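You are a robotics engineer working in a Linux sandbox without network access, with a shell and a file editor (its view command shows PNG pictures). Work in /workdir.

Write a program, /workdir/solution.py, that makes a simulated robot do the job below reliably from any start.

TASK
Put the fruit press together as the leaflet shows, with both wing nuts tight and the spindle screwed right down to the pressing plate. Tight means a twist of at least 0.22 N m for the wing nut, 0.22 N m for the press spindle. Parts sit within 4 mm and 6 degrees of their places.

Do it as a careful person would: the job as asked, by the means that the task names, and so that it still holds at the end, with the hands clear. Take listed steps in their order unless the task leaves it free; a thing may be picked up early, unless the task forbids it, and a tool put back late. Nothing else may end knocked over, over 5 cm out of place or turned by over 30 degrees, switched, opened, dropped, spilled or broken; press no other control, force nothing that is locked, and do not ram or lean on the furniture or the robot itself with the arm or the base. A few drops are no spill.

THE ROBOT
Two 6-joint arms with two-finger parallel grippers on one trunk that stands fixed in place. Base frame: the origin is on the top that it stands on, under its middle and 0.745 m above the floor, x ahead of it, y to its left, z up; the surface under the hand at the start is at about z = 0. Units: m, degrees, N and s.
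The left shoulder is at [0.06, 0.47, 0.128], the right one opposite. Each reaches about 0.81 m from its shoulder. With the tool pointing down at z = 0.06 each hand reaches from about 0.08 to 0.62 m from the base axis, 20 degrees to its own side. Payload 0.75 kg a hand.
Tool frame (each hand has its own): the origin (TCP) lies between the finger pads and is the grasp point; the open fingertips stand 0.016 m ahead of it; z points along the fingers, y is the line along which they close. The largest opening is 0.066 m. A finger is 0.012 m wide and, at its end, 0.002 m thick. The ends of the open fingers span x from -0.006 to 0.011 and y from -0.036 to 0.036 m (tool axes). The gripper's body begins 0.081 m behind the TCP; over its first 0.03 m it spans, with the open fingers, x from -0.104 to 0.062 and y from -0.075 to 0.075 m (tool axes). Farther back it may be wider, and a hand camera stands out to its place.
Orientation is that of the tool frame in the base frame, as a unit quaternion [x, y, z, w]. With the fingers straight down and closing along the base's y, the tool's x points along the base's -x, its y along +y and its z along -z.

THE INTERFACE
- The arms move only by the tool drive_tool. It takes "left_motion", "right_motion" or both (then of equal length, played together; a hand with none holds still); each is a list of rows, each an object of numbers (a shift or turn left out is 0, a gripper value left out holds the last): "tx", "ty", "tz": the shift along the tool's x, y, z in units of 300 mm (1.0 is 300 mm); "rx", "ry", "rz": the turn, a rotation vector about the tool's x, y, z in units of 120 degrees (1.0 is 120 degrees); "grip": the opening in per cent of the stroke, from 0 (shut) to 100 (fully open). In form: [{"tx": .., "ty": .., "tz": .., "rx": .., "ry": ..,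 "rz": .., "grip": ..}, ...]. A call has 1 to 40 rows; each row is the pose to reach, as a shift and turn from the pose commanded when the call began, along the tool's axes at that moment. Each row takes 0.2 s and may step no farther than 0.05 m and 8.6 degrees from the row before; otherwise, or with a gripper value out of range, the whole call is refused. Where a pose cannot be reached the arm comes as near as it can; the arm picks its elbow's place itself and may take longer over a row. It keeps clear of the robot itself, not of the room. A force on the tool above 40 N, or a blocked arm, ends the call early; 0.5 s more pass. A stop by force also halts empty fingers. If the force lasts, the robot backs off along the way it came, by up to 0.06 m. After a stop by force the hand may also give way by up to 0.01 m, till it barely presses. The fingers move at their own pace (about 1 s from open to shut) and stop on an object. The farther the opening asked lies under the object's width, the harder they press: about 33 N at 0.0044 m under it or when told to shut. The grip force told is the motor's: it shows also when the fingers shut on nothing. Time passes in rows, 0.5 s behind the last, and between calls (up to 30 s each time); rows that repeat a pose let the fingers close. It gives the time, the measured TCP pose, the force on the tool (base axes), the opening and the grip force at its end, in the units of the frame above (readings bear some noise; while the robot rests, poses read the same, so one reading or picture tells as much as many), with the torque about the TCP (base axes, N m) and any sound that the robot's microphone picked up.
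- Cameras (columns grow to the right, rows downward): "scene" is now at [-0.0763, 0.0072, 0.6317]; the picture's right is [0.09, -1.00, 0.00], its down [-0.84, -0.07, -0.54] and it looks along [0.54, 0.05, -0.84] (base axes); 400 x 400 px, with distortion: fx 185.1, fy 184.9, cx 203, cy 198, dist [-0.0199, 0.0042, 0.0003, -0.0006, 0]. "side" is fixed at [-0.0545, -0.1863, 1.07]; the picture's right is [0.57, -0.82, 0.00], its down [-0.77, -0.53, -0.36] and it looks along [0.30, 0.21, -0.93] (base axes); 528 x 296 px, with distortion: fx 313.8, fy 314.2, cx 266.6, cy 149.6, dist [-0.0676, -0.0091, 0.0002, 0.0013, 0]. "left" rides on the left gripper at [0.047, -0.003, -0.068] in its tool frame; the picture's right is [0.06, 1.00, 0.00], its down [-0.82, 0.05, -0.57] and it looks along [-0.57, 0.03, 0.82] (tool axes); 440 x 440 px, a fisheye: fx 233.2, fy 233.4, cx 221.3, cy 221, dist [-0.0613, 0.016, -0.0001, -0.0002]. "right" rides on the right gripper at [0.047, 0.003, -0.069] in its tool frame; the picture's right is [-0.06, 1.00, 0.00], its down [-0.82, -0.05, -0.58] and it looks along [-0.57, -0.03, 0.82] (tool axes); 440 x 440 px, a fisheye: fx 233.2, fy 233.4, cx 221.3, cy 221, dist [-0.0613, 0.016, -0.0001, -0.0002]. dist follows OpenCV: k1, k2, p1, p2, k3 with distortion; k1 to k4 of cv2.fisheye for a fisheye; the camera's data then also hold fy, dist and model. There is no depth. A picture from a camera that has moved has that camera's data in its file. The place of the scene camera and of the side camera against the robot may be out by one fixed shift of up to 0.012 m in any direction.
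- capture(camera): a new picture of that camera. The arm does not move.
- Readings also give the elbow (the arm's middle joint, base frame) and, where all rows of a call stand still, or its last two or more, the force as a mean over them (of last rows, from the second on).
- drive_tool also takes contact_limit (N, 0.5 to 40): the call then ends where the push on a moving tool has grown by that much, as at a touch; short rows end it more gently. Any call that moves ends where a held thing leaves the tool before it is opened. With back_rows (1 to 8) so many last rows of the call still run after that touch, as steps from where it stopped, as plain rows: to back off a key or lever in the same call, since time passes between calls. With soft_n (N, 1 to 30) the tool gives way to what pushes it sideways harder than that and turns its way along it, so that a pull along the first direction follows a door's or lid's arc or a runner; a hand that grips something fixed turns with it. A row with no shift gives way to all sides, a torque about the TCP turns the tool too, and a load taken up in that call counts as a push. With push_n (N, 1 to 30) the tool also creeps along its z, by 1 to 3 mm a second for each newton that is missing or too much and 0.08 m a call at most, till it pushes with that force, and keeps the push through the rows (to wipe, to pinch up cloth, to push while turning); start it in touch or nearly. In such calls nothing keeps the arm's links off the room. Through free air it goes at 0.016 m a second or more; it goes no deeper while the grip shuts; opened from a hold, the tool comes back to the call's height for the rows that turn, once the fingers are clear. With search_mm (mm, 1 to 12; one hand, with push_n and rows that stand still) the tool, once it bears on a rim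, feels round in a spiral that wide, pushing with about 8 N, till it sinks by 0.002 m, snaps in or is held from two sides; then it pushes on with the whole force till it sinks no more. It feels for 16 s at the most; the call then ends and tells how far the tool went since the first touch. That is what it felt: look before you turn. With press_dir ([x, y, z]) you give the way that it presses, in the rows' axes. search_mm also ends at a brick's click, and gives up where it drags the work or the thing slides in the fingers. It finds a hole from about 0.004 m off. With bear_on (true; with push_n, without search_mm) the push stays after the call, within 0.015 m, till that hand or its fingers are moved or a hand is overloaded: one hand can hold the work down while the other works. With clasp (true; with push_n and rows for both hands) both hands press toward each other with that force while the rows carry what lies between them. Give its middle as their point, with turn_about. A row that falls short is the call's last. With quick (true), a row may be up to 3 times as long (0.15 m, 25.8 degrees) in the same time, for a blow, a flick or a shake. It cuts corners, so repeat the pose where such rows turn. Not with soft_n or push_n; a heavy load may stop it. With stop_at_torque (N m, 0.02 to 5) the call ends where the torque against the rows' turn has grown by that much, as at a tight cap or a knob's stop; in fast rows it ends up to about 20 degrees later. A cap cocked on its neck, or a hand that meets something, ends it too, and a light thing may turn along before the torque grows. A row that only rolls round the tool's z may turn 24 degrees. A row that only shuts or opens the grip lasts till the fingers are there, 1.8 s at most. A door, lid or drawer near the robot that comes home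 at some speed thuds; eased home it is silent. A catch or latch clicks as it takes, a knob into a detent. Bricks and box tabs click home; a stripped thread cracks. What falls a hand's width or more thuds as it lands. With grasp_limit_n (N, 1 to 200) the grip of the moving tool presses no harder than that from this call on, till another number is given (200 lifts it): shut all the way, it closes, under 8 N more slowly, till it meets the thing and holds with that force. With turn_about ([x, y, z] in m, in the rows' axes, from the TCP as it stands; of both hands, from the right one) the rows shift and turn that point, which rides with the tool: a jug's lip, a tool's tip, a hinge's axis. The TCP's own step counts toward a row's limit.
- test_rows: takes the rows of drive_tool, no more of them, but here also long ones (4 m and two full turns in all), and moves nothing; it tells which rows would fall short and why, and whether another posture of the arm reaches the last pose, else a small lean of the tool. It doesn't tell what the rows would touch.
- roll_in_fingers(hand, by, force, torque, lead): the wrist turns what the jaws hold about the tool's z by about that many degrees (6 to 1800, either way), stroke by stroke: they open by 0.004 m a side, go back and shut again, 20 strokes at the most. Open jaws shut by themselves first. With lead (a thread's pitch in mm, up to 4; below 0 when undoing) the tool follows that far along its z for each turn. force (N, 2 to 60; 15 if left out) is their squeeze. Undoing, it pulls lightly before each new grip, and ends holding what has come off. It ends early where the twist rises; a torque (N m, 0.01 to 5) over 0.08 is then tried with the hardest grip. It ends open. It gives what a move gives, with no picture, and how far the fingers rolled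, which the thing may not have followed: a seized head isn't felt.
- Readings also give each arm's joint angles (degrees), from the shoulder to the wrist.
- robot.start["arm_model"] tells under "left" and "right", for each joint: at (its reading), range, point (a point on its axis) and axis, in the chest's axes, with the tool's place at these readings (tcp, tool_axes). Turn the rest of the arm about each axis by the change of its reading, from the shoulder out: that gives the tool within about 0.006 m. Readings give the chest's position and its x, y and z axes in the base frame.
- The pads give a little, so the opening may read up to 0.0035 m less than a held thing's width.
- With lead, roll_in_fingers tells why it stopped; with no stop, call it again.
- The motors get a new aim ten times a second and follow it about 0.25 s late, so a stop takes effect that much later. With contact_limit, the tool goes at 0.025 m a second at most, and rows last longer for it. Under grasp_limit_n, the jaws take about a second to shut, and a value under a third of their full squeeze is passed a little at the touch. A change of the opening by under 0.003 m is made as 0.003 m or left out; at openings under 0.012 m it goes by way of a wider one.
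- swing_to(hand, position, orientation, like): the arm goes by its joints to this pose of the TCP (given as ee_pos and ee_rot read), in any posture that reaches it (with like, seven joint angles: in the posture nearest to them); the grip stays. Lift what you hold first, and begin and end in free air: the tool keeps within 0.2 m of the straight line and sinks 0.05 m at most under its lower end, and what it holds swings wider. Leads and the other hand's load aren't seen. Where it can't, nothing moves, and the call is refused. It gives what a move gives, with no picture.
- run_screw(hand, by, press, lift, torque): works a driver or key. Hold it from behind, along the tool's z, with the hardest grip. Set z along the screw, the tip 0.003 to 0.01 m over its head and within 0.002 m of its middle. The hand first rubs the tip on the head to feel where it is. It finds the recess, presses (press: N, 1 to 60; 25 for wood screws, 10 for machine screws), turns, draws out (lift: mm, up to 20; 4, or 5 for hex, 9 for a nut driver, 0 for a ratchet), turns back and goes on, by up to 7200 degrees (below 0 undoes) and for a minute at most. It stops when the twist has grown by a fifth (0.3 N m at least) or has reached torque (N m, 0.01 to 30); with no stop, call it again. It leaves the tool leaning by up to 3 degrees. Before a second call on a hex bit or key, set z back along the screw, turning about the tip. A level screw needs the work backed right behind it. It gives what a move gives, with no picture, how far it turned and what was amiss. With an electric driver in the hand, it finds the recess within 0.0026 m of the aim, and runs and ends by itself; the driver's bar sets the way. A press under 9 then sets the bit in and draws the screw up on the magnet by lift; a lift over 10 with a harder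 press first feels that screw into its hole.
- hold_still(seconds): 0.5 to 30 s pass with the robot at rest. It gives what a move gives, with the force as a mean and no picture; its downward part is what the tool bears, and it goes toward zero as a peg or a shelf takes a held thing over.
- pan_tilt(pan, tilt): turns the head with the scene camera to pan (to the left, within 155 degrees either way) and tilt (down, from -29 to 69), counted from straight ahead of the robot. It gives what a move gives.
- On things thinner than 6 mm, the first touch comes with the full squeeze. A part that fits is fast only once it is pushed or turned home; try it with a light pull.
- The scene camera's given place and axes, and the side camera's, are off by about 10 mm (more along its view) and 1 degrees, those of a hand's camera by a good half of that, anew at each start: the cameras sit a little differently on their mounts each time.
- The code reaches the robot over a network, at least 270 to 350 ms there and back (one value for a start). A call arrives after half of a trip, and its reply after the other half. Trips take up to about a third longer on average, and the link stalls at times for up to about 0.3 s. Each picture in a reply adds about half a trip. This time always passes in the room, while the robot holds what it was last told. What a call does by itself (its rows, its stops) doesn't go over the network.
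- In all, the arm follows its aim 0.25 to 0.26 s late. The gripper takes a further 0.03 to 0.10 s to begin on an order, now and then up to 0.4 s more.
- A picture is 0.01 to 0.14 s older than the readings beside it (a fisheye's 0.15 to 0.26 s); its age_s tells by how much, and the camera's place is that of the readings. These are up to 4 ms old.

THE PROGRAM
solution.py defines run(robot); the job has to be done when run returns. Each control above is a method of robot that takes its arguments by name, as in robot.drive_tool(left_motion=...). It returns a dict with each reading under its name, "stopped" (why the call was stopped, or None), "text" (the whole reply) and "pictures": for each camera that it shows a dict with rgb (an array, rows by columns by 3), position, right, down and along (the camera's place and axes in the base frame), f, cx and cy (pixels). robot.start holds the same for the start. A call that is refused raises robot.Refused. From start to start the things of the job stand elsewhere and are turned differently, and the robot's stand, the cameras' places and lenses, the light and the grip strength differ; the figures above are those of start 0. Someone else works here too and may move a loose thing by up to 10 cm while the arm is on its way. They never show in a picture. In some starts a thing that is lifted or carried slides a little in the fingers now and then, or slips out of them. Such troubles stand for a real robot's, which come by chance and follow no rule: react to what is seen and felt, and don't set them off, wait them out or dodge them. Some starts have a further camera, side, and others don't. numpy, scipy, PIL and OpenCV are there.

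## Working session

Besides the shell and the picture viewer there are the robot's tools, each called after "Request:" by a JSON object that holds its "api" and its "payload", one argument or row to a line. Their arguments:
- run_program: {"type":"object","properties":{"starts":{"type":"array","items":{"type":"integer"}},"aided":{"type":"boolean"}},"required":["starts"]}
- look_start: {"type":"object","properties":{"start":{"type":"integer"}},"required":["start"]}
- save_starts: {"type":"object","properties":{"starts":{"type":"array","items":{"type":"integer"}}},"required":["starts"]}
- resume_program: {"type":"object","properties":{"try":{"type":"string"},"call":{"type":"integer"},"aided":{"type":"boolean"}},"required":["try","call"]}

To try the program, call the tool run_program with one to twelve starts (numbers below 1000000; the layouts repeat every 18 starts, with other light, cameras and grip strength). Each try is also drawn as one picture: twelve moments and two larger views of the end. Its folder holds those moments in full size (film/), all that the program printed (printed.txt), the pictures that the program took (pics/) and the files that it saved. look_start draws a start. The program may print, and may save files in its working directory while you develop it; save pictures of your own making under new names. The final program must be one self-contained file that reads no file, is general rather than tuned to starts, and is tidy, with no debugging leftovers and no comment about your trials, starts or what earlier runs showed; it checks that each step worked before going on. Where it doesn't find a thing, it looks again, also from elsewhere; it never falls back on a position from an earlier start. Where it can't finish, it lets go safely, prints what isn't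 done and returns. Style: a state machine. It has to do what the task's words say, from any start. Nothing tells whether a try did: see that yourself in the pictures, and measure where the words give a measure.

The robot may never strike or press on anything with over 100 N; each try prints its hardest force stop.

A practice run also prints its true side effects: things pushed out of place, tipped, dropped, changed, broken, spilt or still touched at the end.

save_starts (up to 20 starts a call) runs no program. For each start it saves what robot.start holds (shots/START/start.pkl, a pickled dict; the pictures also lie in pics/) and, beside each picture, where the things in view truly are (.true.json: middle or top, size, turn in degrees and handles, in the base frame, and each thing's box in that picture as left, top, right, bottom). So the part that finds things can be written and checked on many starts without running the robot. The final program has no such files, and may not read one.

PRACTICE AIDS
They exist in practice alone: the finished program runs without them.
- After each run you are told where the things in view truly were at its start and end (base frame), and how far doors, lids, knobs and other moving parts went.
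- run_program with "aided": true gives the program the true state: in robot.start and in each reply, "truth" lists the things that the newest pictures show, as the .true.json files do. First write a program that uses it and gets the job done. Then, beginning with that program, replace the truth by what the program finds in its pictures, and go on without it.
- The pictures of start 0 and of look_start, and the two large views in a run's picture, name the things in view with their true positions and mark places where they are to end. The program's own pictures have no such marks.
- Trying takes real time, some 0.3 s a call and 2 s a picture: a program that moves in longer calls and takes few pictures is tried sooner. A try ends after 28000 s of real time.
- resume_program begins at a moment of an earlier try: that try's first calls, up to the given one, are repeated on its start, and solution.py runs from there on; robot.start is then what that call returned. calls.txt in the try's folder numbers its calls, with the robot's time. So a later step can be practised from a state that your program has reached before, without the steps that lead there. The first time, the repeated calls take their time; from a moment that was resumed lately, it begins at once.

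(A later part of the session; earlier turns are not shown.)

```bash
cd /workdir && cat src/f_world.py src/g_survey.py
```

```text
# --------------------------------------------------------------------- world

# Room that things take: (middle, half sizes, corner radius round z), in millimetres.
BULK = {
    'base': [((0, 0, 21), (0, 0, 22), 90), ((-100, 0, 14), (10, 7, 14), 0), ((0, 0, 12), (14, 119, 12), 0)] +
            [((0, y, top / 2), (0, 0, top / 2), r) for y in (POST, -POST) for top, r in ((POST_TOP, 7.5), (STUD_TOP, 4))],
    'rack': [((0, 0, 6), (125, 30, 6), 0), ((0, 0, 14), (118, 11, 14), 0)],
    'stave': [((0, 0, 47.5), (12, 5.5, 47.5), 0)],
    'hoop': [((x, y, 7), (0, 0, 7), 9) for x, y in circle(63, 28)],
    'plate': [((0, 0, 7), (0, 0, 7), 51), ((0, 0, 56), (0, 0, 56.5), 14)],
    'beam': [((0, 0, 6), (119, 15, 6), 0)],
    'nut': [((0, 0, 6), (0, 0, 6), 9), ((0, 0, 13), (21, 2, 10), 0)],
    'spindle': [((0, 0, 33), (0, 0, 33), 6), ((0, 0, 76), (32, 7.5, 7.5), 0), ((0, 0, 76), (0, 0, 10), 11)],
    'block': [((0, 0, 17), (30, 30, 18), 0)],
    'pot': [((0, 0, 50), (0, 0, 50), 46)],
    'leaflet': [((25, 0, 145), (20, 220, 150), 0)],
    'mast': [((0, 0, 300), (0, 0, 300), 25), ((0, 0, 20), (0, 0, 20), 50)],
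    'shoulder': [((0, 0, 80), (0, 0, 80), 60), ((0, 0, 12), (0, 0, 12), 105)],
}
VAGUE = 0.015  # the further berth for things that are only seen from afar, given up grudgingly
# Balls that cover the gripper: centre and radius in the tool's frame, and the way that each goes as the fingers open.
FINGER_BALLS = [(1, 1.5, 14.5, 2), (7.5, 1.5, 14.5, 2), (0, 3, 6, 3.5), (8, 3.5, 6, 3.5), (-2, 5, -4, 5), (8, 6, -4, 5), (-4, 7, -16, 7),
                (8, 10, -16, 7), (-8, 9, -30, 8), (10, 15, -30, 8), (-13, 12, -46, 11), (10, 20, -44, 11), (-12, 20, -66, 16), (8, 24, -64, 16)]
BODY_BALLS = [(-3, y, -102, 23) for y in (-54, -27, 0, 27, 54)] + [(-82, 0, -106, 27), (-50, 0, -120, 25), (48, 0, -76, 14), (44, 0, -100, 18),
                                                                    (0, 0, -135, 38), (0, 0, -170, 38), (0, 0, -200, 42)]
GRIPPER = np.array([(x, side * y, z, r, side) for side in (1, -1) for x, y, z, r in FINGER_BALLS] +
                   [(*ball, 0) for ball in BODY_BALLS]) * [MM, MM, MM, MM, 0.5]


class Thing:
    """Something on the table.

    `seen` tells whether its pose stands on a close look, `sure` whether a second one agreed, `fallen` whether it may lie anyhow."""

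    def __init__(self, kind, T):
        self.kind, self.T, self.shape = kind, T, SHAPES.get(kind)
        self.seen = self.sure = self.fallen = False
        self.holder, self.riders = None, []
        self.hulls = []
        for middle, half, radius in BULK[kind]:
            around = (rect(2 * half[0], 2 * half[1])[:, None] + circle(radius)).reshape(-1, 2)
            self.hulls.append((loft([(around, -half[2]), (around, half[2])]).reshape(-1, 3) + middle) * MM)
        self.corners = np.concatenate(self.hulls)

    @property
    def middle(self):
        return apply(self.T, (self.corners.min(0) + self.corners.max(0)) / 2)

    @property
    def root(self):
        return self.holder.root if self.holder else self

    def attach(self, holder):
        if self.holder:
            self.holder.riders.remove(self)
        self.holder = holder
        if holder:
            holder.riders.append(self)

    def family(self):
        """The thing and all that stands on it."""
        return [self] + [thing for rider in self.riders for thing in rider.family()]

    def move(self, T):
        motion = T @ inv(self.T)
        for thing in self.family():
            thing.T = motion @ thing.T

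    def laden(self):
        return Shape([(finish, apply(inv(self.T) @ thing.T, grid * MM) / MM) for thing in self.family() for finish, grid in thing.shape.solids])

    def skin(self):
        """Points on the thing's edges, in its own frame."""
        lines = self.shape.lines
        P = np.concatenate([lines['A'] + t * (lines['B'] - lines['A']) for t in np.linspace(0, 1, 13)])
        return P[np.unique(np.round(P / 0.012), axis=0, return_index=True)[1]]

    def distance(self, P):
        local, best = apply(inv(self.T), P) / MM, np.inf
        for middle, half, radius in BULK[self.kind]:
            d = abs(local - middle) - half
            side = np.hypot(np.maximum(d[..., 0], 0), np.maximum(d[..., 1], 0)) + np.minimum(d[..., :2].max(-1), 0) - radius
            best = np.minimum(best, np.hypot(np.maximum(side, 0), np.maximum(d[..., 2], 0)) + np.minimum(np.maximum(side, d[..., 2]), 0))
        return best * MM


class World:
    """The things on the table, and ways round them."""

    def __init__(self, arms):
        self.things = [Thing('mast', np.eye(4))] + [Thing('shoulder', placed(*arm.chain.shoulder[:2])) for arm in arms]

    def add(self, kind, T):
        self.things.append(Thing(kind, T))
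        return self.things[-1]

    def all(self, kind):
        return [thing for thing in self.things if thing.kind == kind]

    def distance(self, P, cap, skip=(), radius=0.0):
        """How far each ball is from the nearest thing, up to a cap."""
        shape, radius = P.shape[:-1], np.broadcast_to(radius, P.shape[:-1]).ravel()
        P, least = P.reshape(-1, 3), np.full(len(radius), cap)
        for thing in self.things:
            if thing not in skip:
                corners, near = apply(thing.T, thing.corners), np.arange(len(P))
                for k in (1, 2, 0):
                    middle, half = (corners[:, k].min() + corners[:, k].max()) / 2, np.ptp(corners[:, k]) / 2
                    near = near[abs(P[near, k] - middle) < half + radius[near] + cap + VAGUE]
                if len(near):
                    room = thing.distance(P[near]) - radius[near]
                    least[near] = np.minimum(least[near], np.maximum(room - VAGUE, room / 8) if thing.kind in ('pot', 'leaflet') else room)
        return least.reshape(shape)

    def clearance(self, arm, angles, opening, cap, skip=(), load=np.zeros((0, 3))):
        """The least distance from the arm and its load to anything, for each row of joint angles.

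        Fingertips may work close to the table, so their height counts fourfold."""
        elbow, wrist, T = arm.chain.links(angles)
        balls = np.r_[GRIPPER, np.c_[load, np.zeros((len(load), 2))]]
        local = balls[:, :3] + np.multiply.outer(opening, balls[:, 4:] * Y)
        share = np.linspace(0.1, 0.9, 9)[:, None]
        forearm = wrist[..., None, :] + share * (elbow - wrist)[..., None, :]
        P = np.concatenate([local @ np.swapaxes(T[..., :3, :3], -1, -2) + T[..., None, :3, 3], forearm], -2)
        radius = np.r_[balls[:, 3], [0.038] * len(share)]
        height = (P[..., 2] - radius) * np.where((radius > 0) & (radius < 6 * MM), 4, 1)
        return np.minimum(height, self.distance(P, cap, [arm.held, *skip], radius)).min(-1)

    @staticmethod
    def sweep(arm, points, step):
        """Rows of joint angles through the waypoints, and how far the tool has gone at each."""
        path = np.concatenate([np.linspace(a, b, int(abs((b - a) * [1, 1, 1, 0.5, 0.5, 0.3]).max() / step) + 2) for a, b in zip(points, points[1:])])
        return path, np.r_[0, np.cumsum(norm(np.diff(arm.chain.tool(path)[:, :3, 3], axis=0), axis=1))]

    def route(self, arm, goal, opening, margin=0.025):
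        """Joint-space waypoints to the goal that keep clear of things."""
        start, rng = arm.q, np.random.default_rng(0)
        load = apply(inv(arm.grasp), arm.held.skin()) if arm.held else np.zeros((0, 3))
        raised = lambda share, lift: start + share * (goal - start) - [0, lift, 0, 0, 0, 0]
        lifted = lambda q, dz: arm.chain.joints(up(dz) @ arm.chain.tool(q))
        firsts = [[]] + [[lifted(start, dz)] for dz in (0.03, 0.06, 0.1, 0.14, 0.19)] + [[raised(0.2, lift)] for lift in (6, 14, 24)]
        lasts = [[]] + [[lifted(goal, dz)] for dz in (0.03, 0.07, 0.12)] + [[raised(*via)] for via in row((0.55, 0.9), 5, 10, 16, 24, 34)]
        options = [first + last for first in firsts for last in lasts if np.isfinite(first + last).all()]
        options.sort(key=lambda vias: self.sweep(arm, [start, *vias, goal], 6)[1][-1])
        options += [[raised(share, 18) + rng.normal(0, [4, 10, 10, 5, 8, 10]) for share in (0, 1)] for _ in range(80)]
        best = np.inf, None
        for vias in options:
            points = np.array([start] + [np.clip(via, *arm.limits) for via in vias] + [goal])
            path, way = self.sweep(arm, points, 1.5)
            room = self.clearance(arm, path, opening, margin, load=load)
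            leaving = np.where(room[0] < 0.012, way, np.maximum(way - 0.07, 0))
            wanted = np.minimum(margin, np.minimum(room[0] + 0.25 * leaving, room[-1] + 0.25 * (way[-1] - way))) - 2 * MM
            best = min(best, ((wanted - room).max(), points[1:]), key=lambda pair: pair[0])
            if best[0] <= 0:
                break
        best[0] > 0 and log('   route', len(best[1]), 'short %.1f' % (best[0] / MM))  # dev
        if best[0] > 0.5 * margin:
            raise Nowhere('no clear way')
        return best[1]


# -------------------------------------------------------------------- survey

# Kinds in the order in which they are sought: how many, the yaws to try, and the least score that counts.
SOUGHT = {'base': (1, range(-45, 46, 3), 0.55), 'rack': (2, range(0, 180, 3), 0.4), 'hoop': (1, [0], 0.6), 'beam': (1, range(0, 180, 3), 0.6),
          'plate': (1, [0], 0.45), 'pot': (6, [0], 0.45), 'leaflet': (1, range(-30, 31, 3), 0.45), 'block': (1, range(0, 90, 10), 0.6),
          'spindle': (1, range(0, 360, 10), 0.45), 'nut': (2, [0], 0.6)}


def survey(view):
    """Everything that one picture of the whole table shows: a list of (kind, pose on the table, score)."""
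    found = []
    for kind, (count, yaws, least) in SOUGHT.items():
        span = (0.48, 0.7) if kind in ('pot', 'leaflet') else (0.32, 0.6)
        for _ in range(count):
            score, T = search(view, kind, (0.28, 0), span, 0.004, yaws)[0]
            if score < least:
                break
            found.append((kind, T @ turn(Y, 30 * (kind == 'leaflet')), score))
            for corners in Thing(kind, T).hulls if kind not in ('spindle', 'leaflet') else ():
                view.hide(apply(T, corners))
            if kind == 'rack':
                view.hide(apply(T, loft([(rect(226, 12), 12), (rect(226, 12), 107)]).reshape(-1, 3) * MM))
    return found


def gauge(view, base):
    """The base's pose as a camera sees it that may be well off its believed place, and how well it matches."""
    fits = []
    for rise in (0, -0.016, 0.016):
        raised = copy.copy(view)
        raised.T = up(rise) @ view.T
        T = up(-rise) @ search(raised, 'base', base.T[:2, 3], (0.06, 0.06), 0.002, [heading(base.T[:3, 0])])[0][1]
        fits += [fit(view, base.shape, T @ turn(Z, yaw), (8, 8, 8, 2, 2, 4), (16, 6, 4, 3, 2), pivot=T @ up(0.04)) for yaw in (0, -7, 7)]
    return max(fits, key=lambda found: found[1])[:2]


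def calibrate(sightings, base):
    """Find both arms' joint offsets and camera mounts from (arm, motor angles, base in the camera's frame).

    Returns the base's pose and the share of the sightings that agree with it."""
    arms = list(dict.fromkeys(arm for arm, _, _ in sightings))
    sigma = np.r_[30, 30, 10, np.tile([1, 1, 1, 2, 2, 2, 0.3, 0.8, 0.8, 0.2, 0.2, 0.2], len(arms))]
    moved = lambda x: base @ placed(x[0] * MM, x[1] * MM, x[2])

    def errors(x):
        rows = []
        for arm, read, seen in sightings:
            own = x[3:].reshape(-1, 12)[arms.index(arm)]
            E = inv(moved(x) @ up(0.04)) @ arm.chain.tool(read + own[:6]) @ arm.finger_view @ nudge(own[6:]) @ seen @ up(0.04)
            rows.append(np.r_[E[:3, 3] / MM, rotvec(E)] / [0.4, 0.4, 0.6, 0.3, 0.3, 0.3])
        return np.array(rows)

    x = np.zeros(len(sigma))
    for scale in (1000, 30, 10, 5, 4, 4):
        E = errors(x)
        weight = np.repeat(1 / (1 + (norm(E, axis=1) / scale) ** 2), 6)
        J = np.stack([(errors(x + 1e-3 * e) - E).ravel() / 1e-3 for e in np.eye(len(x))], 1)
        x = x - np.linalg.solve(J.T * weight @ J + np.diag(sigma ** -2), J.T @ (weight * E.ravel()) + x / sigma ** 2)
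    for arm, own in zip(arms, x[3:].reshape(-1, 12)):
        arm.offset, arm.mount = own[:6], arm.finger_view @ nudge(own[6:])
    log('calibration', x, norm(errors(x), axis=1))  # dev
    return moved(x), np.mean(norm(errors(x), axis=1) < 6)
```

```bash
cd /workdir && cat src/h_plan.py src/i_eyes.py
```

```text
# ------------------------------------------------------------------ planning

DOWN = turn(Y, 180)
PAD, TIP = np.array([4, 0, 8]) * MM, np.array([4, 0, 11]) * MM  # points between the fingertips, in the tool's frame
STANDOFF, HOVER, PLAY = 0.045, 0.014, 0.010  # from a grip to its approach, over a rim, and of the open fingers round a thing
REGRASP = 14.0  # what it costs to put a thing down and take it anew
RESCUE = 30.0  # what the holds cost that are meant for a thing that has fallen over
COMFORT = np.array([10, 10, 26, 26, 13, 15])  # degrees that each joint should stay from its limits

Hold = namedtuple('Hold', 'cost width T arm', defaults=[None])
Seat = namedtuple('Seat', 'holder place rim')
Jaws = namedtuple('Jaws', 'width closing pad')
# A screw is run down in a `grip`, and tightened by a `wrench`: fingers part open, their edges pushing on its two arms.
Thread = namedtuple('Thread', 'pitch end height grip wrench')
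# How a part is held, how many turns leave it the same, how it rests, how far (mm, degrees) it may lie askew in the fingers and how much
# farther once it has slid, how far (mm) it is aimed off against the wrist's give, and the circles (m) in which it is shaken on a rim.
Part = namedtuple('Part', 'holds turns rests wobble slide lead shakes thread', defaults=[(1.5, 0, 3, 0, 5, 0), 0, (0, 0.002, 0.004), None])


def grasp(point, closing, lean=0.0, roll=0.0, pad=PAD):
    """A tool pose from above with its pads at a point (mm); `closing` is the heading of the line on which they close.

    A positive lean lowers the camera's side."""
    return shift(np.array(point) * MM) @ turn(Z, closing - 90) @ DOWN @ turn(Y, -lean) @ turn(X, roll) @ shift(-pad)


def sideways(point, lean, roll=0.0):
    """A tool pose for a thing that lies on its side, closing along the thing's axis."""
    return shift(np.array(point) * MM) @ turn(X, 90 + roll) @ grasp((0, 0, 0), 90, lean, pad=TIP)


def lying(axis, deg, height, middle):
    return up(height * MM) @ turn(axis, deg) @ up(-middle * MM)


def turns(count):
    return [turn(Z, 360 * k / count) for k in range(count)]


def seat_pose(seat):
    return seat.holder.T @ seat.place if seat.holder else seat.place


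def as_usual(kind, T):
    """A screw's pose set right if it nearly is one of its usual rests."""
    part, middle = PARTS[kind], SHAPES[kind].middle
    for U, rest in row([T @ S for S in turns(part.turns)], *part.rests) if part.thread else ():
        usual = turn(Z, heading((U @ inv(rest))[:3, 0])) @ rest
        off = apply(U, middle) - apply(usual, middle)
        if gap(usual, U)[1] < 22 and abs(off[2]) < 0.004:
            return shift(off * [1, 1, 0]) @ usual
    return T


UPRIGHT = np.eye(4)
PARTS = {
    'stave': Part([Hold(abs(lean - 15) / 8 + 2 * (lean < 0), 0.0106, grasp((0, 0, STAVE_LENGTH - 11), 90, lean))
                   for lean in (-20, -10, 0, 8, 15, 22, 30, 38)] +
                  [Hold(RESCUE, width, grasp((0, 0, STAVE_LENGTH - 22), closing, lean, pad=TIP + 0.003 * Z))
                   for width, closing in ((0.0236, 0), (0.0106, 90)) for lean in (-75, 55, 75)],
                  2, [UPRIGHT, lying(X, 90, 5.3, 47.5), lying(Y, 90, 11.8, 47.5)], (1.5, 1, 1, 0.6, 2.5, 1), lead=0.8),
    'hoop': Part([Hold(abs(lean - 10) / 8, 0.016, grasp((63.2, 0, 14), 0, lean)) for lean in (0, 10, 20)],
                 12, [UPRIGHT], (1, 1, 1, 1, 1, 0.5)),
    'plate': Part([Hold(abs(lean - 25) / 8, 0.026, grasp((0, 0, PLATE_HEIGHT - 6), 0, lean)) for lean in (15, 25, 35, 42)] +
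                  [Hold(RESCUE, 0.022, grasp((0, 0, 62), 0, lean)) for lean in (-65, 65, 80)],
                  12, [UPRIGHT], (1, 1, 1, 2, 2, 0.5)),
    'beam': Part([Hold(abs(lean - 30) / 8 + abs(x) / 2, 0.030, grasp((x, 0, 12.5), 90, lean))
                  for x in (0, -25, 25, -50, 50) for lean in (0, 10, 20, 30, 36)] +
                 [Hold(RESCUE, 0.012, sideways((0, y, 6), lean, over)) for y, over in ((-6, 0), (6, 180)) for lean in (0, 20, 36)],
                 2, [UPRIGHT, lying(X, 50, 15, 6), lying(X, -50, 15, 6)], (1.5, 0.7, 0.7, 0.7, 1, 1)),
    'nut': Part([Hold(abs(lean) / 25, 0.041, grasp((0, 0, 20.5), 0, lean, pad=TIP))
                 for lean in (-140, -125, -108, -90, -75, -60, -48, -38, -20, 0, 20, 35, 57, 66, 78, 90, 108, 124)] +
                [Hold(6, 0.012, sideways((0, 0, 6), lean)) for lean in (-30, -15, 0, 15, 30, 45)] +
                [Hold(RESCUE, 0.039, grasp((0, 0, 11), 0, lean, pad=TIP + 0.002 * Z)) for lean in (-127, 108, 127)],
                2, [lying(X, 90, 9, 9), UPRIGHT], (1, 1, 1, 3, 3, 3), lead=0.4, shakes=(0, 0.0015, 0.003),
                thread=Thread(0.00125, POST_TOP + BEAM_HEIGHT, 21.4, Jaws(0.040, 0, 0.002 * Z), Jaws(0.026, 62, 0.003 * X + 0.002 * Z))),
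    'spindle': Part([Hold(abs(abs(lean) - 55) / 14 + (38 - z) / 8 + 3 * (lean < 0) + abs(roll) / 2, 0.011, grasp((0, 0, z), roll, lean, pad=TIP))
                     for z in (22, 36) for lean in (-120, -102, -85, 55, 70, 85, 102, 116) for roll in (0, -14, 14)] +
                    [Hold(1 + abs(roll) / 2 + 5 * (x < 0), 0.015, sideways((x, 0, 76), lean, roll + over))
                     for x in (-22, 22) for lean in (-20, 0, 20, 36) for roll in (0, -18, 18) for over in (0, 180)],
                    2, [lying(X, -85.5, 8.5, 38)], (0.1, 0.5, 0.1, 1.5, 0.1, 0.5), np.zeros(6), 0, (0, 0.0015, 0.003),
                    Thread(0.00175, PLATE_FLOOR + PLATE_HEIGHT + 1.5, 76, Jaws(0.017, 90, -0.018 * Z), Jaws(0.034, 80, 0.002 * X - 0.018 * Z))),
}


class Planner:
    """Chooses the arm, the hold and the places by which a thing gets to its seat at the least cost."""

    def __init__(self, world, arms):
        self.world, self.arms = world, arms

    def strain(self, arm, angles, opening, skip):
        """The cost of each run of postures: it grows as room and joint travel run short, and is infinite without them."""
        cost = np.full(len(angles), np.inf)
        good = arm.easy(angles).all(1) & (np.ptp(angles, axis=1).max(1) < 90)
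        if good.any():
            q = angles[good]
            room = self.world.clearance(arm, q, opening, 0.012, skip).min(1) / MM
            travel = np.minimum(q.min(1) - arm.limits[0], arm.limits[1] - q.max(1))
            cost[good] = np.where(room > 0, 12 - room, np.inf) + 0.25 * np.maximum(COMFORT - travel, 0).sum(1)
        return cost

    def costs(self, thing, poses, rims, holds):
        """What it costs to take the thing from each pose, or to leave it there (rows), with each hold (columns)."""
        lifts, columns = np.array([up(rim + HOVER) for rim in rims]), []
        for hold in holds:
            T = np.array(poses) @ hold.T
            angles = hold.arm.chain.joints(np.stack([lifts @ T, T, T @ up(-STANDOFF / 2), T @ up(-STANDOFF)], 1))
            columns.append(self.strain(hold.arm, angles, hold.width + PLAY, [thing]))
        return np.array(columns).T

    def holds(self, thing):
        part = PARTS[thing.kind]
        return [hold._replace(T=S @ hold.T, arm=arm) for arm in self.arms for hold in part.holds for S in turns(part.turns)]

    def spots(self, thing):
        """Free seats where the thing can wait: in the racks for a stave, else on the table."""
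        if thing.kind != 'stave':
            return self.clearings(thing, 0.002)
        return [Seat(rack, place @ S, 0.016) for rack in self.world.all('rack') for place in SLOTS for S in turns(2)
                if all(gap(rider.T, rack.T @ place)[0] > 0.02 for rider in rack.riders)]

    def clearings(self, thing, height):
        """Seats at this height over the roomiest parts of the table."""
        grid = np.array([(x, y, 0.005) for x in np.arange(0.14, 0.52, 0.03) for y in np.arange(-0.39, 0.4, 0.03)])
        room, seats, skin = self.world.distance(grid, 0.11, [thing]), [], thing.skin()
        for _ in range(9):
            middle = grid[room.argmax()]
            room[norm(grid - middle, axis=1) < 0.09] = -1
            seats += [Seat(None, placed(*middle[:2], z=height) @ S @ rest, 0) for rest in PARTS[thing.kind].rests for S in turns(12)]
        room = self.world.distance(np.array([apply(seat.place, skin) for seat in seats]), 0.03, [thing]).min(1)
        return [seat for seat, free in zip(seats, room) if free > 0.02]

    def prospects(self, thing, goals, spots):
        """The cost still to come after putting the thing on each seat, and after lifting it with each hold."""
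        seats, holds = goals + spots, self.holds(thing)
        costs = self.costs(thing, [seat_pose(seat) for seat in seats], [seat.rim for seat in seats], holds)
        after = np.r_[np.zeros(len(goals)), np.full(len(spots), np.inf)]
        for _ in range(3):
            lifted = (after[:, None] + costs).min(0) + [hold.cost for hold in holds]
            after[len(goals):] = (costs[len(goals):] + lifted).min(1) + REGRASP
        return after, lifted

    def pick(self, things, goals, noise):
        """Which of the things to take, and how; noise stirs the choice, for another try."""
        for detours in (False, True):
            choices = []
            for thing in things:
                holds, lifted = self.holds(thing), self.prospects(thing, goals, self.spots(thing) if detours else [])[1]
                total = self.costs(thing, [thing.T], [0.016], holds)[0] + (np.minimum(lifted, 1000) if thing.fallen else lifted)
                choices += zip(total + noise * np.random.default_rng(int(noise)).random(len(holds)), [thing] * len(holds), holds)
            cost, thing, hold = min(choices, key=lambda choice: choice[0])
            if cost < REGRASP + noise:
                break
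        log('PICK', thing.kind, thing.middle / MM, 'cost', cost, 'detours', detours, hold.arm.hand, 'hold %.1f' % hold.cost, 'lean %.0f' % (angle(hold.T[:3, 2], -Z) * np.sign(-hold.T[2, 0])), hold.arm.chain.joints(thing.T @ hold.T))  # dev
        if np.isinf(cost):
            raise Setback('no way to take the ' + thing.kind)
        return thing, hold

    def put(self, arm, goals):
        """Where the arm is to put what it holds: on one of the goals, or else on a spot from which they can be reached."""
        thing, hold = arm.held, Hold(0, arm.width, arm.grasp, arm)
        for stage, bearable in enumerate((REGRASP, np.inf, np.inf)):
            spots = self.clearings(thing, 0.006) if stage == 2 else self.spots(thing) if stage == 1 and arm.misses < 4 else []
            seats = goals + spots
            after = np.minimum(self.prospects(thing, goals, spots)[0], 1000) if goals else 0
            total = self.costs(thing, [seat_pose(seat) for seat in seats], [seat.rim for seat in seats], [hold])[:, 0] + after if seats else [np.inf]
            if min(total) < bearable:
                break
        log('PUT', thing.kind, 'cost', float(min(total)), 'goal' if np.argmin(total) < len(goals) else 'spot', seat_pose(seats[np.argmin(total)])[:3, 3] / MM, arm.chain.joints(seat_pose(seats[np.argmin(total)]) @ arm.grasp))  # dev
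        if np.isinf(min(total)):
            raise Setback('nowhere to put the ' + thing.kind)
        return seats[np.argmin(total)]

    def screw_holds(self, thing, jaws, tilts):
        point = 0, 0, PARTS[thing.kind].thread.height
        return [Hold(abs(lean) / 4 + abs(roll) / 2, jaws.width, S @ grasp(point, jaws.closing, lean, roll, jaws.pad))
                for lean, roll in tilts for S in turns(2)]

    def entry(self, thing):
        """The arm that is to turn a screw, and the hold by which its open fingers come round it."""
        arm = min(self.arms, key=lambda arm: norm(arm.chain.shoulder[:2] - thing.T[:2, 3]))
        holds = self.screw_holds(thing, PARTS[thing.kind].thread.grip, row((0, -10, 10, -20, 20, 30), 0, -7, 7, -14, 14))
        poses = np.array([[thing.T @ hold.T @ up(-back) for back in (0, 0.03, 0.06)] for hold in holds])
        total = self.strain(arm, arm.chain.joints(poses), OPEN, [thing, *self.world.all('beam')]) + [hold.cost for hold in holds]
        if np.isinf(total.min()):
            raise Setback('cannot reach the ' + thing.kind)
        return holds[total.argmin()]._replace(arm=arm)

    def stroke(self, arm, thing, jaws, most):
        """The hold that turns a screw farthest in one go, up to `most` degrees, and how far that is."""
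        holds = self.screw_holds(thing, jaws, [(0, 0), (7, 0), (-7, 0), (14, 0), (-14, 0), (0, 6), (0, -6)] + row((-8, 8), -5, 5))
        sweeps = np.arange(-5, most + 6, 5)
        angles = arm.chain.joints(np.array([[thing.T @ turn(Z, -sweep) @ hold.T for sweep in sweeps] for hold in holds]))
        good = arm.easy(angles) & (angles[..., 2] > 27)
        good[:, 1:] &= abs(np.diff(angles, axis=1)).max(2) < 30
        sweep = sweeps[np.maximum(np.cumprod(good, 1).sum(1) - 2, 0)]
        best = np.argmax(sweep - 8 * np.array([hold.cost for hold in holds]) - np.nan_to_num(abs(angles[:, 0, 5] - arm.q[5])) / 100)
        if sweep[best] < 20:
            raise Setback('cannot turn the ' + thing.kind)
        return holds[best], sweep[best]


# ------------------------------------------------------- reaching and looking

MATCHES, PRESS_MATCHES = 0.42, 0.3  # the share of a thing's edges that a picture has to meet; less for the press, which hides itself
# How far (mm, degrees) a thing at rest may be from where it was last seen.
SPREAD = {'base': (1, 1, 0.4, 0.1, 0.1, 0.4), 'rack': (4, 4, 0.5, 0.2, 0.2, 1.5), 'stave': (3, 3, 0.4, 0.5, 0.5, 2),
          'hoop': (3, 3, 0.4, 0.2, 0.2, 0.01), 'plate': (3, 3, 0.4, 0.2, 0.2, 0.01), 'beam': (3, 3, 0.5, 0.2, 0.2, 1.5),
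          'block': (3, 3, 0.5, 0.2, 0.2, 5), 'nut': (2, 2, 0.5, 3, 3, 7), 'spindle': (2, 2, 0.7, 3, 3, 6)}
TABLE_CELLS = np.array(row((0.14, 0.36, 0.57), -0.42, -0.14, 0.14, 0.42))


class Eyes:
    """Moving the arms through free air, and finding things with their cameras."""

    def __init__(self, robot):
        self.robot = robot
        self.arms = Arm(robot, 'left'), Arm(robot, 'right')
        self.world, self.base = World(self.arms), None

    def travel(self, arm, T, opening=None):
        goal = arm.chain.joints(T)
        if not np.isfinite(goal).all():
            raise Setback('out of reach')
        arm.through(self.world.route(arm, goal, max(opening or 0, arm.opening)), grip=opening)

    def park(self, arm):
        T = shift([0.27, 1.06 * arm.chain.shoulder[1], 0.27]) @ DOWN
        if gap(arm.T, T)[0] > 0.04:
            self.travel(arm, T)

    def go(self, arm, T, opening=None):
        """Take a tool to a pose, with the other arm out of its way."""
        self.park(self.arms[arm is self.arms[0]])
        self.travel(arm, T, opening)

    def vantages(self, arm, target, distance, tilts=(0, 20, 40), room=0.03):
        """Joint angles from which the hand's camera sees a point from this far."""
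        poses = [shift(target) @ turn(Z, around) @ turn(Y, tilt) @ S @ DOWN @ shift([-0.03, 0, 0.068 - distance])
                 for tilt in tilts for around in range(0, 360 if tilt else 1, 30) for S in turns(12)]
        angles = arm.chain.joints(np.array(poses))
        angles = angles[arm.easy(angles) & (angles[:, 2] > 25) & np.all(abs(angles[:, 3:]) < [80, 117, 160], 1)]
        load = apply(inv(arm.grasp), arm.held.skin()) if arm.held else np.zeros((0, 3))
        return angles[self.world.clearance(arm, angles, OPEN, 2 * room, load=load) > room]

    def face(self, target, distance, anew=False, earlier=()):
        """A hand camera's view of a point, from nearby, or if `anew` from another side than the hand is on and than earlier views."""
        for arm in sorted(self.arms, key=lambda arm: norm(arm.chain.shoulder - target) + 0.3 * bool(arm.held)):
            angles = self.vantages(arm, target, distance)
            if len(angles):
                poses = arm.chain.tool(angles)
                cost = norm((angles - arm.q) * [1, 1, 1, 1, 1, 0.4], axis=1) + 2 * abs(np.degrees(np.arccos(-poses[:, 2, 2].clip(-1, 1))) - 20)
                cameras = np.array([arm.T @ arm.mount] + [view.T for view in earlier])[:, None]
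                cost -= 1500 * anew * np.minimum(norm((poses @ arm.mount - cameras)[..., :3, 3], axis=2).min(0), 0.15)
                self.go(arm, poses[cost.argmin()], None if arm.held else OPEN)
                return arm.look()
        raise Nowhere('nowhere to look from')

    def neighbours(self, centre, own, within):
        """Shapes and poses of the things that may hide what lies at a point."""
        return [(other.shape, other.T) for other in self.world.things
                if other.seen and other not in own and norm(other.middle[:2] - centre[:2]) < within]

    def refit(self, view, thing, sigma=None, reaches=(16, 3, 2), pivot=None, laden=False):
        """The thing's pose as the view shows it near the believed one, how well it matches, and how many edge points are in view."""
        own, shape = (thing.family(), thing.laden()) if laden or thing.kind == 'rack' else ([thing], thing.shape)
        others = self.neighbours(thing.middle, own, 0.2)
        pivot = shift(thing.middle) if pivot is None else pivot
        spacing = np.clip(np.ptp(thing.corners, axis=0).max() / norm(thing.middle - view.T[:3, 3]) / 20, 0.007, 0.014)
        T, score, count = fit(view, shape, thing.T, SPREAD[thing.kind] if sigma is None else sigma, reaches, others, pivot, spacing)
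        keep_fit(view, thing.kind, thing.T, T, score, sigma=sigma, reaches=reaches, pivot=pivot, spacing=spacing, own=[(o.kind, o.T) for o in own], others=[(o.kind, o.T) for o in self.world.things if o.seen and o not in own and norm(o.middle[:2] - thing.middle[:2]) < 0.2])  # dev
        E = inv(pivot) @ T @ inv(thing.T) @ pivot  # dev
        log('  fit', getattr(view, 'dev', ''), thing.kind, '%.2f n%d' % (score, count), E[:3, 3] / MM, rotvec(E))  # dev
        return T, score * min(count / 25, 1), count

    def enough(self, thing):
        return PRESS_MATCHES if thing.kind in ('base', 'beam') and thing.root is self.base else MATCHES

    def detect(self, view, thing, centre, span):
        """Seek a thing round a point of the table in one view. Tells whether it is there, and if so notes its pose."""
        kind, before, yaw = thing.kind, thing.T, heading(thing.T[:3, 0])
        rivals = [other for other in self.world.things if other.seen and other not in thing.family()
                  and (other.kind in (kind, 'stave', 'rack') or other in self.base.family())]
        plain = view.without(apply(other.T, hull) for other in rivals for hull in other.hulls)
        bands = {'base': yaw + np.arange(-45, 45, 3).reshape(3, -1), 'rack': [yaw + np.arange(-90, 90, 2)], 'beam': [np.arange(0, 180, 2)]}
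        guesses, best = [before] if kind == 'base' and norm(before[:2, 3] - centre) < span else [], (0, before)
        for yaws in bands.get(kind, [SOUGHT[kind][1]]):
            score, T = search(plain, kind, centre, (span, span), 0.003, yaws)[0]
            log('  search', view.dev, kind, score, T[:2, 3] / MM)  # dev
            if score > 0.25 and kind in ('nut', 'spindle'):
                score, T = match(plain, thing.shape, [placed(*T[:2, 3]) @ S @ rest for rest in PARTS[kind].rests for S in turns(36)])
                log('  match', score)  # dev
                score -= 0.1
            guesses += [T] if score > (0.1 if kind == 'base' else 0.25) else []
        for T in guesses:
            thing.move(T)
            sigma = np.multiply(SPREAD[kind], [6, 6, 1, 1, 1, 6] if kind == 'base' else 1)
            T, score, _ = self.refit(plain, thing, sigma, (6, 3, 2) if kind == 'nut' else (16, 3, 2), laden=True)
            best = max(best, (score, T), key=lambda pair: pair[0])
        found = best[0] > self.enough(thing)
        thing.move(best[1] if found else before)
        return found

    def spot(self, thing, centre, anew):
        """Seek a thing that rests as it should round a point of the table, and look straight at it if it is off to a side."""
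        distance = 0.33 if thing is self.base else 0.27
        if not self.detect(self.face(np.r_[centre, 0.02], distance, anew), thing, centre, 0.15):
            return False
        return norm(thing.middle[:2] - centre) < 0.04 or self.detect(self.face(thing.middle, distance), thing, thing.middle[:2], 0.03)

    def trace(self, thing, centre):
        """Seek a thing that may lie anyhow round a point of the table, from three sides, and then more closely."""
        kind, before, target = thing.kind, thing.T, np.r_[centre, 0.04]
        alike = [apply(other.T, hull) for other in self.world.things for hull in other.hulls
                 if other.kind == 'leaflet' or other.kind == kind and other.seen]
        for distance, span, least in ((0.3, 0.2, 0.35), (0.24, 0.06, 0.48)):
            views = []
            for _ in range(3):
                views.append(self.face(target, distance, True, views))
            plain = [view.without(alike) for view in views]
            guesses = [thing.T] + strew(plain, thing.shape, target[:2], span)
            guesses += [search(view, kind, target[:2], (span, span), 0.003, SOUGHT[kind][1])[0][1] for view in plain if kind in SOUGHT]
            T, score = sift(plain, thing.shape, guesses, self.neighbours(target, [thing], 0.3))
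            [keep_fit(view, kind, thing.T, T, score) for view in views]  # dev
            log('  trace', [view.dev for view in views], kind, '%.2f' % score, apply(T, thing.shape.middle) / MM, 'tilt %.0f' % angle(T[:3, 2], Z))  # dev
            thing.T = as_usual(kind, T) if score > least else before
            if score <= least:
                return False
            target = thing.middle
        return True

    def locate(self, thing):
        """Find a thing where it was last, looking twice, or else anywhere on the table."""
        before, home = thing.middle, thing.middle[:2]
        for centre in [home] + sorted(TABLE_CELLS, key=lambda cell: norm(cell - home)):
            for anew in (False, True):
                with suppress(Nowhere):
                    anyhow = thing.fallen and not anew or thing.kind not in PROBES
                    if self.trace(thing, centre) if anyhow else self.spot(thing, centre, anew):
                        thing.sure = norm(thing.middle - before) < 0.004
                        for member in thing.family() if thing.kind == 'rack' else [thing]:
                            member.seen = True
                        log('LOCATED', thing.kind, thing.middle / MM, 'yaw %.0f' % heading(thing.T[:3, 0]), 'moved %.1f' % (norm(thing.middle - before) / MM))  # dev
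                        return
        thing.fallen = thing.kind in PARTS
        raise Setback('cannot find the ' + thing.kind)

    def confirm(self, view, thing, sigma=None, reaches=(16, 3, 2)):
        """The thing's pose as the view shows it; it is to be sought anew if the view has something else there."""
        T, score, count = self.refit(view, thing, sigma, reaches)
        if score > self.enough(thing):
            return T
        doubted = thing.root if thing.kind == 'beam' else thing
        if count > 25 and score < self.enough(thing) * count / 100 and not doubted.sure:
            doubted.seen = False
            raise Setback('the %s is not where it was' % thing.kind)
        return thing.T

    def inspect(self, arm):
        """Look how the held thing lies in the fingers, which it may have slid in. Returns the view."""
        view, thing = arm.look(), arm.held
        thing.T = arm.T @ inv(arm.grasp)
        part = PARTS[thing.kind]
        fits = [self.refit(view, thing, sigma, (24, 3, 2), arm.T @ shift(PAD)) for sigma in (part.wobble, np.add(part.wobble, part.slide))]
        T, score, _ = fits[int(fits[1][1] > fits[0][1] + 0.03)]
        if score > (MATCHES if thing.kind == 'spindle' else 0.3):
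            thing.T, arm.grasp = T, inv(T) @ arm.T
        return view
```

```bash
cd /workdir && cat src/j_hands.py
```

```text
# ------------------------------------------------------------------ handling

GROPE = [(0, 0), (0, 0), (1.8, 0), (-1.8, 0), (0, 1.5), (0, -1.5), (3.6, 0), (-3.6, 0)]  # mm toward the camera, and aside
RISES = 0.03, 0.06, 0.11, 0.15
SNUG, TIGHT, FIRM = 0.10, 0.28, 0.38  # N m beyond the wrist's own friction: at a thread's end, the least that will do, and the aim


class Hands(Eyes):
    """Taking, seating and screwing."""

    def __init__(self, robot):
        super().__init__(robot)
        self.planner = Planner(self.world, self.arms)

    def take(self, thing, hold):
        arm = hold.arm
        self.go(arm, thing.T @ hold.T @ up(-STANDOFF), OPEN)
        view, before = arm.look(), thing.middle
        if thing.holder and thing.holder.kind == 'rack':
            thing.holder.move(self.confirm(view, thing.holder))
        thing.T = self.confirm(view, thing)
        if norm(thing.middle - before) > 0.01:
            raise Setback('the %s has moved' % thing.kind)
        T = thing.T @ hold.T
        arm.grip(min(hold.width + 2 * PLAY, OPEN))
        arm.line(T @ up(-STANDOFF / 2), grip=hold.width + PLAY)
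        arm.line(T, step=0.008)
        arm.settle(T, PAD, 1.2 * MM, 2)
        if arm.height < 0.008 and thing.kind != 'hoop':
            arm.press(up(-arm.height - 0.002) @ T)
            arm.relax()
            log('  table at %.1f' % (arm.height / MM), arm.miss(T, PAD) / MM, arm.reply[arm.hand + '_wrist_force'])  # dev
            thing.T = up(arm.height) @ thing.T
        arm.grip(0)
        log('  gripped', arm.opening / MM, arm.reply[arm.hand + '_grip_force'], inv(T)[:3] @ arm.T[:, 3] / MM)  # dev
        if not -0.0045 < arm.opening - hold.width < 0.003:
            thing.seen = False
            raise Setback('missed the ' + thing.kind)
        slid = inv(thing.T @ hold.T)[:3] @ arm.T[:, 3] * [1, 0, 1]
        arm.held, arm.grasp, arm.width, arm.misses = thing, hold.T @ shift(slid), arm.opening + MM, 0
        thing.attach(None)
        thing.sure = thing.fallen = False
        self.lift(arm)

    def lift(self, arm):
        """Raise the held thing straight up until it is clear of the others."""
        thing, lifts = arm.held, np.array([up(rise) for rise in RISES])
        room = self.world.distance(np.array([apply(T @ thing.T, thing.skin()) for T in lifts]), 0.006, [thing]).min(1)
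        reached = np.isfinite(arm.chain.joints(lifts @ arm.T)).all(1)
        arm.line(lifts[np.argmax(np.where(reached, room, -1))] @ arm.T, step=0.012)
        log('  lifted', RISES[np.argmax(np.where(reached, room, -1))])  # dev
        if thing.kind != 'stave':
            self.inspect(arm)

    def lower(self, arm, goal, rim):
        """Let the held thing down to its goal, past a rim that lies this far above it, and the plate past the sockets. Tells whether it got there."""
        T, foot = goal @ arm.grasp, inv(arm.grasp)[:3, 3]
        if not rim:
            arm.line(T, step=0.008, free=False)
            return True

        def push(aim, within, shake=0):
            arm.press(up(aim) @ T, shake)
            log('  lower aim %.1f' % (aim / MM), shake, -arm.miss(T, foot) / MM, arm.reply[arm.hand + '_wrist_force'])  # dev
            return -arm.miss(T, foot)[2] < within

        home = -0.003, np.clip(0.55 * rim, 0.002, 0.006)
        for edge in [rim] + [(SOCKET_TOP - PLATE_FLOOR) * MM] * (arm.held.kind == 'plate'):
            arm.line(up(edge + 0.004) @ T)
            arm.settle(up(edge + 0.004) @ T, foot)
            past = (edge - 0.006, edge - 0.0035) if rim > 0.009 else home
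            if not any(push(*past, shake) for shake in PARTS[arm.held.kind].shakes):
                return False
        if rim > 0.009 and not push(*home):
            return False
        self.inspect(arm)
        log('  lowered', (arm.held.T[:3, 3] - goal[:3, 3]) / MM, 'tilt %.1f' % angle(arm.held.T[:3, 2], goal[:3, 2]))  # dev
        return (apply(arm.held.T, arm.held.corners) - apply(goal, arm.held.corners))[:, 2].max() < np.clip(0.72 * rim, 0.003, 0.008)

    def way_in(self, arm, seat):
        """The held thing's poses on its way to a seat. A stave begins where its foot shows against the dish, clear of the others."""
        goal = seat_pose(seat)
        for lean in (0, 5, 10, 15) if arm.held.kind == 'stave' else ():
            high = up(0.1) @ about(goal[:3, 3], turn(unit(np.cross(Z, arm.chain.shoulder - goal[:3, 3])), lean)) @ goal
            way = [shift(0.025 * unit((seat.holder.T - goal)[:3, 3] * [1, 1, 0])) @ high, high, up(seat.rim + HOVER) @ goal]
            if np.isfinite(self.planner.strain(arm, arm.chain.joints(np.array([way]) @ arm.grasp), arm.width, [])[0]):
                return way
        return [up(seat.rim + HOVER) @ goal]

    def seat(self, arm, seat):
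        """Bring the held thing into a seat, aiming by sight and trying round about, and let go of it there."""
        thing, goal = arm.held, seat_pose(seat)
        self.go(arm, self.way_in(arm, seat)[0] @ arm.grasp)
        for toward, aside in GROPE:
            view = self.inspect(arm)
            if np.isinf(self.planner.costs(thing, [goal], [seat.rim], [Hold(0, arm.width, arm.grasp, arm)])[0, 0]):
                arm.misses += 1
                raise Setback('the %s has turned in the fingers' % thing.kind)
            way = self.way_in(arm, seat)
            log('  way', len(way), round(angle(way[0][:3, 2], Z)))  # dev
            if len(way) > 1:
                arm.line(*(T @ arm.grasp for T in way[1:]))
                view = arm.look()
            if seat.holder:
                root = seat.holder.root
                T = self.confirm(view, seat.holder, SPREAD[root.kind], (5, 3, 2))
                goal, T = T @ seat.place, blend(root.T, T @ inv(seat.holder.T) @ root.T, 0.4)
                root.move(placed(*T[:2, 3], heading(T[:3, 0]), root.T[2, 3]))
            off = apply(turn(Z, heading((view.T - goal)[:3, 3])), [toward + PARTS[thing.kind].lead, aside, 0]) * MM
            if self.lower(arm, shift(off) @ goal, seat.rim):
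                break
            arm.line(*(T @ arm.grasp for T in self.way_in(arm, seat)[::-1]))
        else:
            if seat.holder:
                seat.holder.root.seen = False
            arm.misses += 1
            raise Setback('the %s does not go in' % thing.kind)
        arm.relax()
        arm.grip(arm.opening + 0.007)
        arm.held, thing.T = None, seat_pose(seat)
        thing.attach(seat.holder)
        arm.line(arm.T @ up(-STANDOFF), step=0.012)
        arm.grip(OPEN)

    def verify(self, thing, arm=None):
        """Look whether a thing stands where it was put, from the arm's place and if need be from elsewhere. Returns its pose."""
        stave, tilt = thing.kind == 'stave', 4 if thing.kind == 'spindle' else 1.5
        sigma, reaches = ((0.7, 0.7, 0.7, 1, 1, 1.5), (5, 3, 2)) if stave else (np.maximum(SPREAD[thing.kind], [0, 0, 3, tilt, tilt, 0]), (16, 3, 2))
        for attempt in range(4):
            T, score, _ = self.refit(arm.look() if arm and not attempt else self.face(thing.middle, 0.2, True), thing, sigma, reaches)
            if score > MATCHES - 0.04 * attempt:
                thing.seen = True
                return thing.T if stave else T
        thing.fallen = True
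        raise Setback('the %s has not stayed' % thing.kind)

    def track(self, arm, thing):
        """See how far a screw has got; it may have stayed behind the fingers."""
        view, believed, fits = arm.look(), thing.T, []
        for lag in (0, 12, 24):
            thing.T = believed @ turn(Z, lag)
            fits.append(self.refit(view, thing, (1, 1, 1.5, 0.3, 0.3, 5), (24, 3, 2)))
            if fits[-1][1] > MATCHES + 0.12:
                break
        T, score, _ = max(fits, key=lambda found: found[1])
        thing.T = placed(*blend(believed, T, 0.5)[:2, 3], heading(T[:3, 0]), T[2, 3]) if score > MATCHES else believed
        return score > MATCHES

    def engage(self, arm, thing, jaws, most):
        """Bring the open fingers round a screw and set them for a stroke. Returns the tool's pose and how far it can turn."""
        hold, sweep = self.planner.stroke(arm, thing, jaws, most)
        arm.orbit(thing.T @ hold.T, jaws.pad, grip=OPEN, quick=True)
        if not self.track(arm, thing):
            self.unseen += 1
        arm.settle(thing.T @ hold.T, jaws.pad, 1.0 * MM, 2)
        log('STROKE', thing.kind, 'left %.1f' % (thing.T[2, 3] / MM - PARTS[thing.kind].thread.end), 'sweep', sweep, 'cost', hold.cost, arm.q)  # dev
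        return thing.T @ hold.T, sweep

    def release(self, arm, thing, start):
        """Note how far the tool has turned a screw since the pose `start`, and let go of it."""
        turned = wrap(heading(start[:3, 1]) - heading(arm.T[:3, 1]) - 90) + 90
        log('  turned %.1f' % turned, 'twist', arm.twist, 'dz %.1f' % ((arm.T[2, 3] - start[2, 3]) / MM), 'open %.1f' % (arm.opening / MM), arm.reply[arm.hand + '_wrist_force'])  # dev
        thing.T = up(-PARTS[thing.kind].thread.pitch * turned / 360) @ thing.T @ turn(Z, -turned)
        arm.relax(OPEN)

    def spin(self, arm, thing):
        """Give a screw half a turn. Tells whether it has come to the end of its thread."""
        thread = PARTS[thing.kind].thread
        T, sweep = self.engage(arm, thing, thread.grip, 180)
        arm.grip(0)
        start, width, left = arm.T, arm.opening, thing.T[2, 3] - thread.end * MM
        if abs(width - thread.grip.width) > 0.005:
            raise Setback('missed the ' + thing.kind)
        step = 7.2 if left > thread.pitch / 2 + 0.0015 else 4.0
        stopped = arm.swivel(T, thing.T[:3, 3], sweep, thread.pitch * sweep / 360 + MM, step, free=False, stop_at_torque=SNUG)
        slipped = abs(arm.opening - width) > 0.003
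        self.release(arm, thing, start)
        return (stopped or slipped) and left < thread.pitch / 2 + 0.003

    def tighten(self, arm, thing):
        """Turn a snug screw on in small steps, feeling the twist after each. Tells whether it got tight."""
        jaws = PARTS[thing.kind].thread.wrench
        T, sweep = self.engage(arm, thing, jaws, 75)
        arm.grip(jaws.width)
        degrees, twists, loads, start = 0, [], [0], None
        while degrees < sweep and loads[-1] < FIRM and sum(load > TIGHT for load in loads) < 6:
            degrees += np.clip((FIRM - max(loads)) / 0.12, 0.8, 3)
            arm.follow([arm.chain.joints(about(thing.T[:3, 3], turn(Z, -degrees)) @ T)], free=False, stop_at_torque=2 * FIRM)
            twists.append(arm.twist)
            loads.append(arm.twist - np.clip(np.median(twists[:3]), 0.04, 0.25))
            start = start if start is not None or loads[-1] < SNUG / 2 else arm.T
            log('  tighten %.1f' % degrees, 'twist', arm.twist, 'load %.2f' % loads[-1], 'turned %.1f' % -rotvec(arm.T @ inv(T))[2], 'open %.1f' % (arm.opening / MM), arm.reply[arm.hand + '_wrist_force'])  # dev
        self.release(arm, thing, arm.T if start is None else start)
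        self.track(arm, thing)
        return loads[-1] >= FIRM or sum(load > TIGHT for load in loads) >= 3

    def screw(self, thing):
        """Run a nut or the spindle down its thread, stroke by stroke, until it is tight."""
        hold, self.unseen = self.planner.entry(thing), 0
        arm, heights, tight = hold.arm, [], False
        self.go(arm, thing.T @ hold.T @ up(-0.06), OPEN)
        self.track(arm, thing)
        arm.line(thing.T @ hold.T)
        while not tight and self.unseen < 6 and (len(heights) < 8 or heights[-8] - heights[-1] > 0.0015):
            tight = self.spin(arm, thing) and self.tighten(arm, thing)
            heights.append(thing.T[2, 3])
        with suppress(Setback):
            self.withdraw(arm, thing)
        if not tight or abs(thing.T[2, 3] - PARTS[thing.kind].thread.end * MM) > 0.003:
            raise Setback('the %s does not run down' % thing.kind)

    def withdraw(self, arm, thing):
        """Take the open fingers off a screw, leaning them first if the arm is too short to lift them straight."""
        hold = self.planner.entry(thing)
        if not arm.easy(arm.chain.joints(arm.T @ up(-0.06))):
            arm.orbit(thing.T @ hold.T, PARTS[thing.kind].thread.grip.pad)
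        arm.line(arm.T @ up(-0.06))
```

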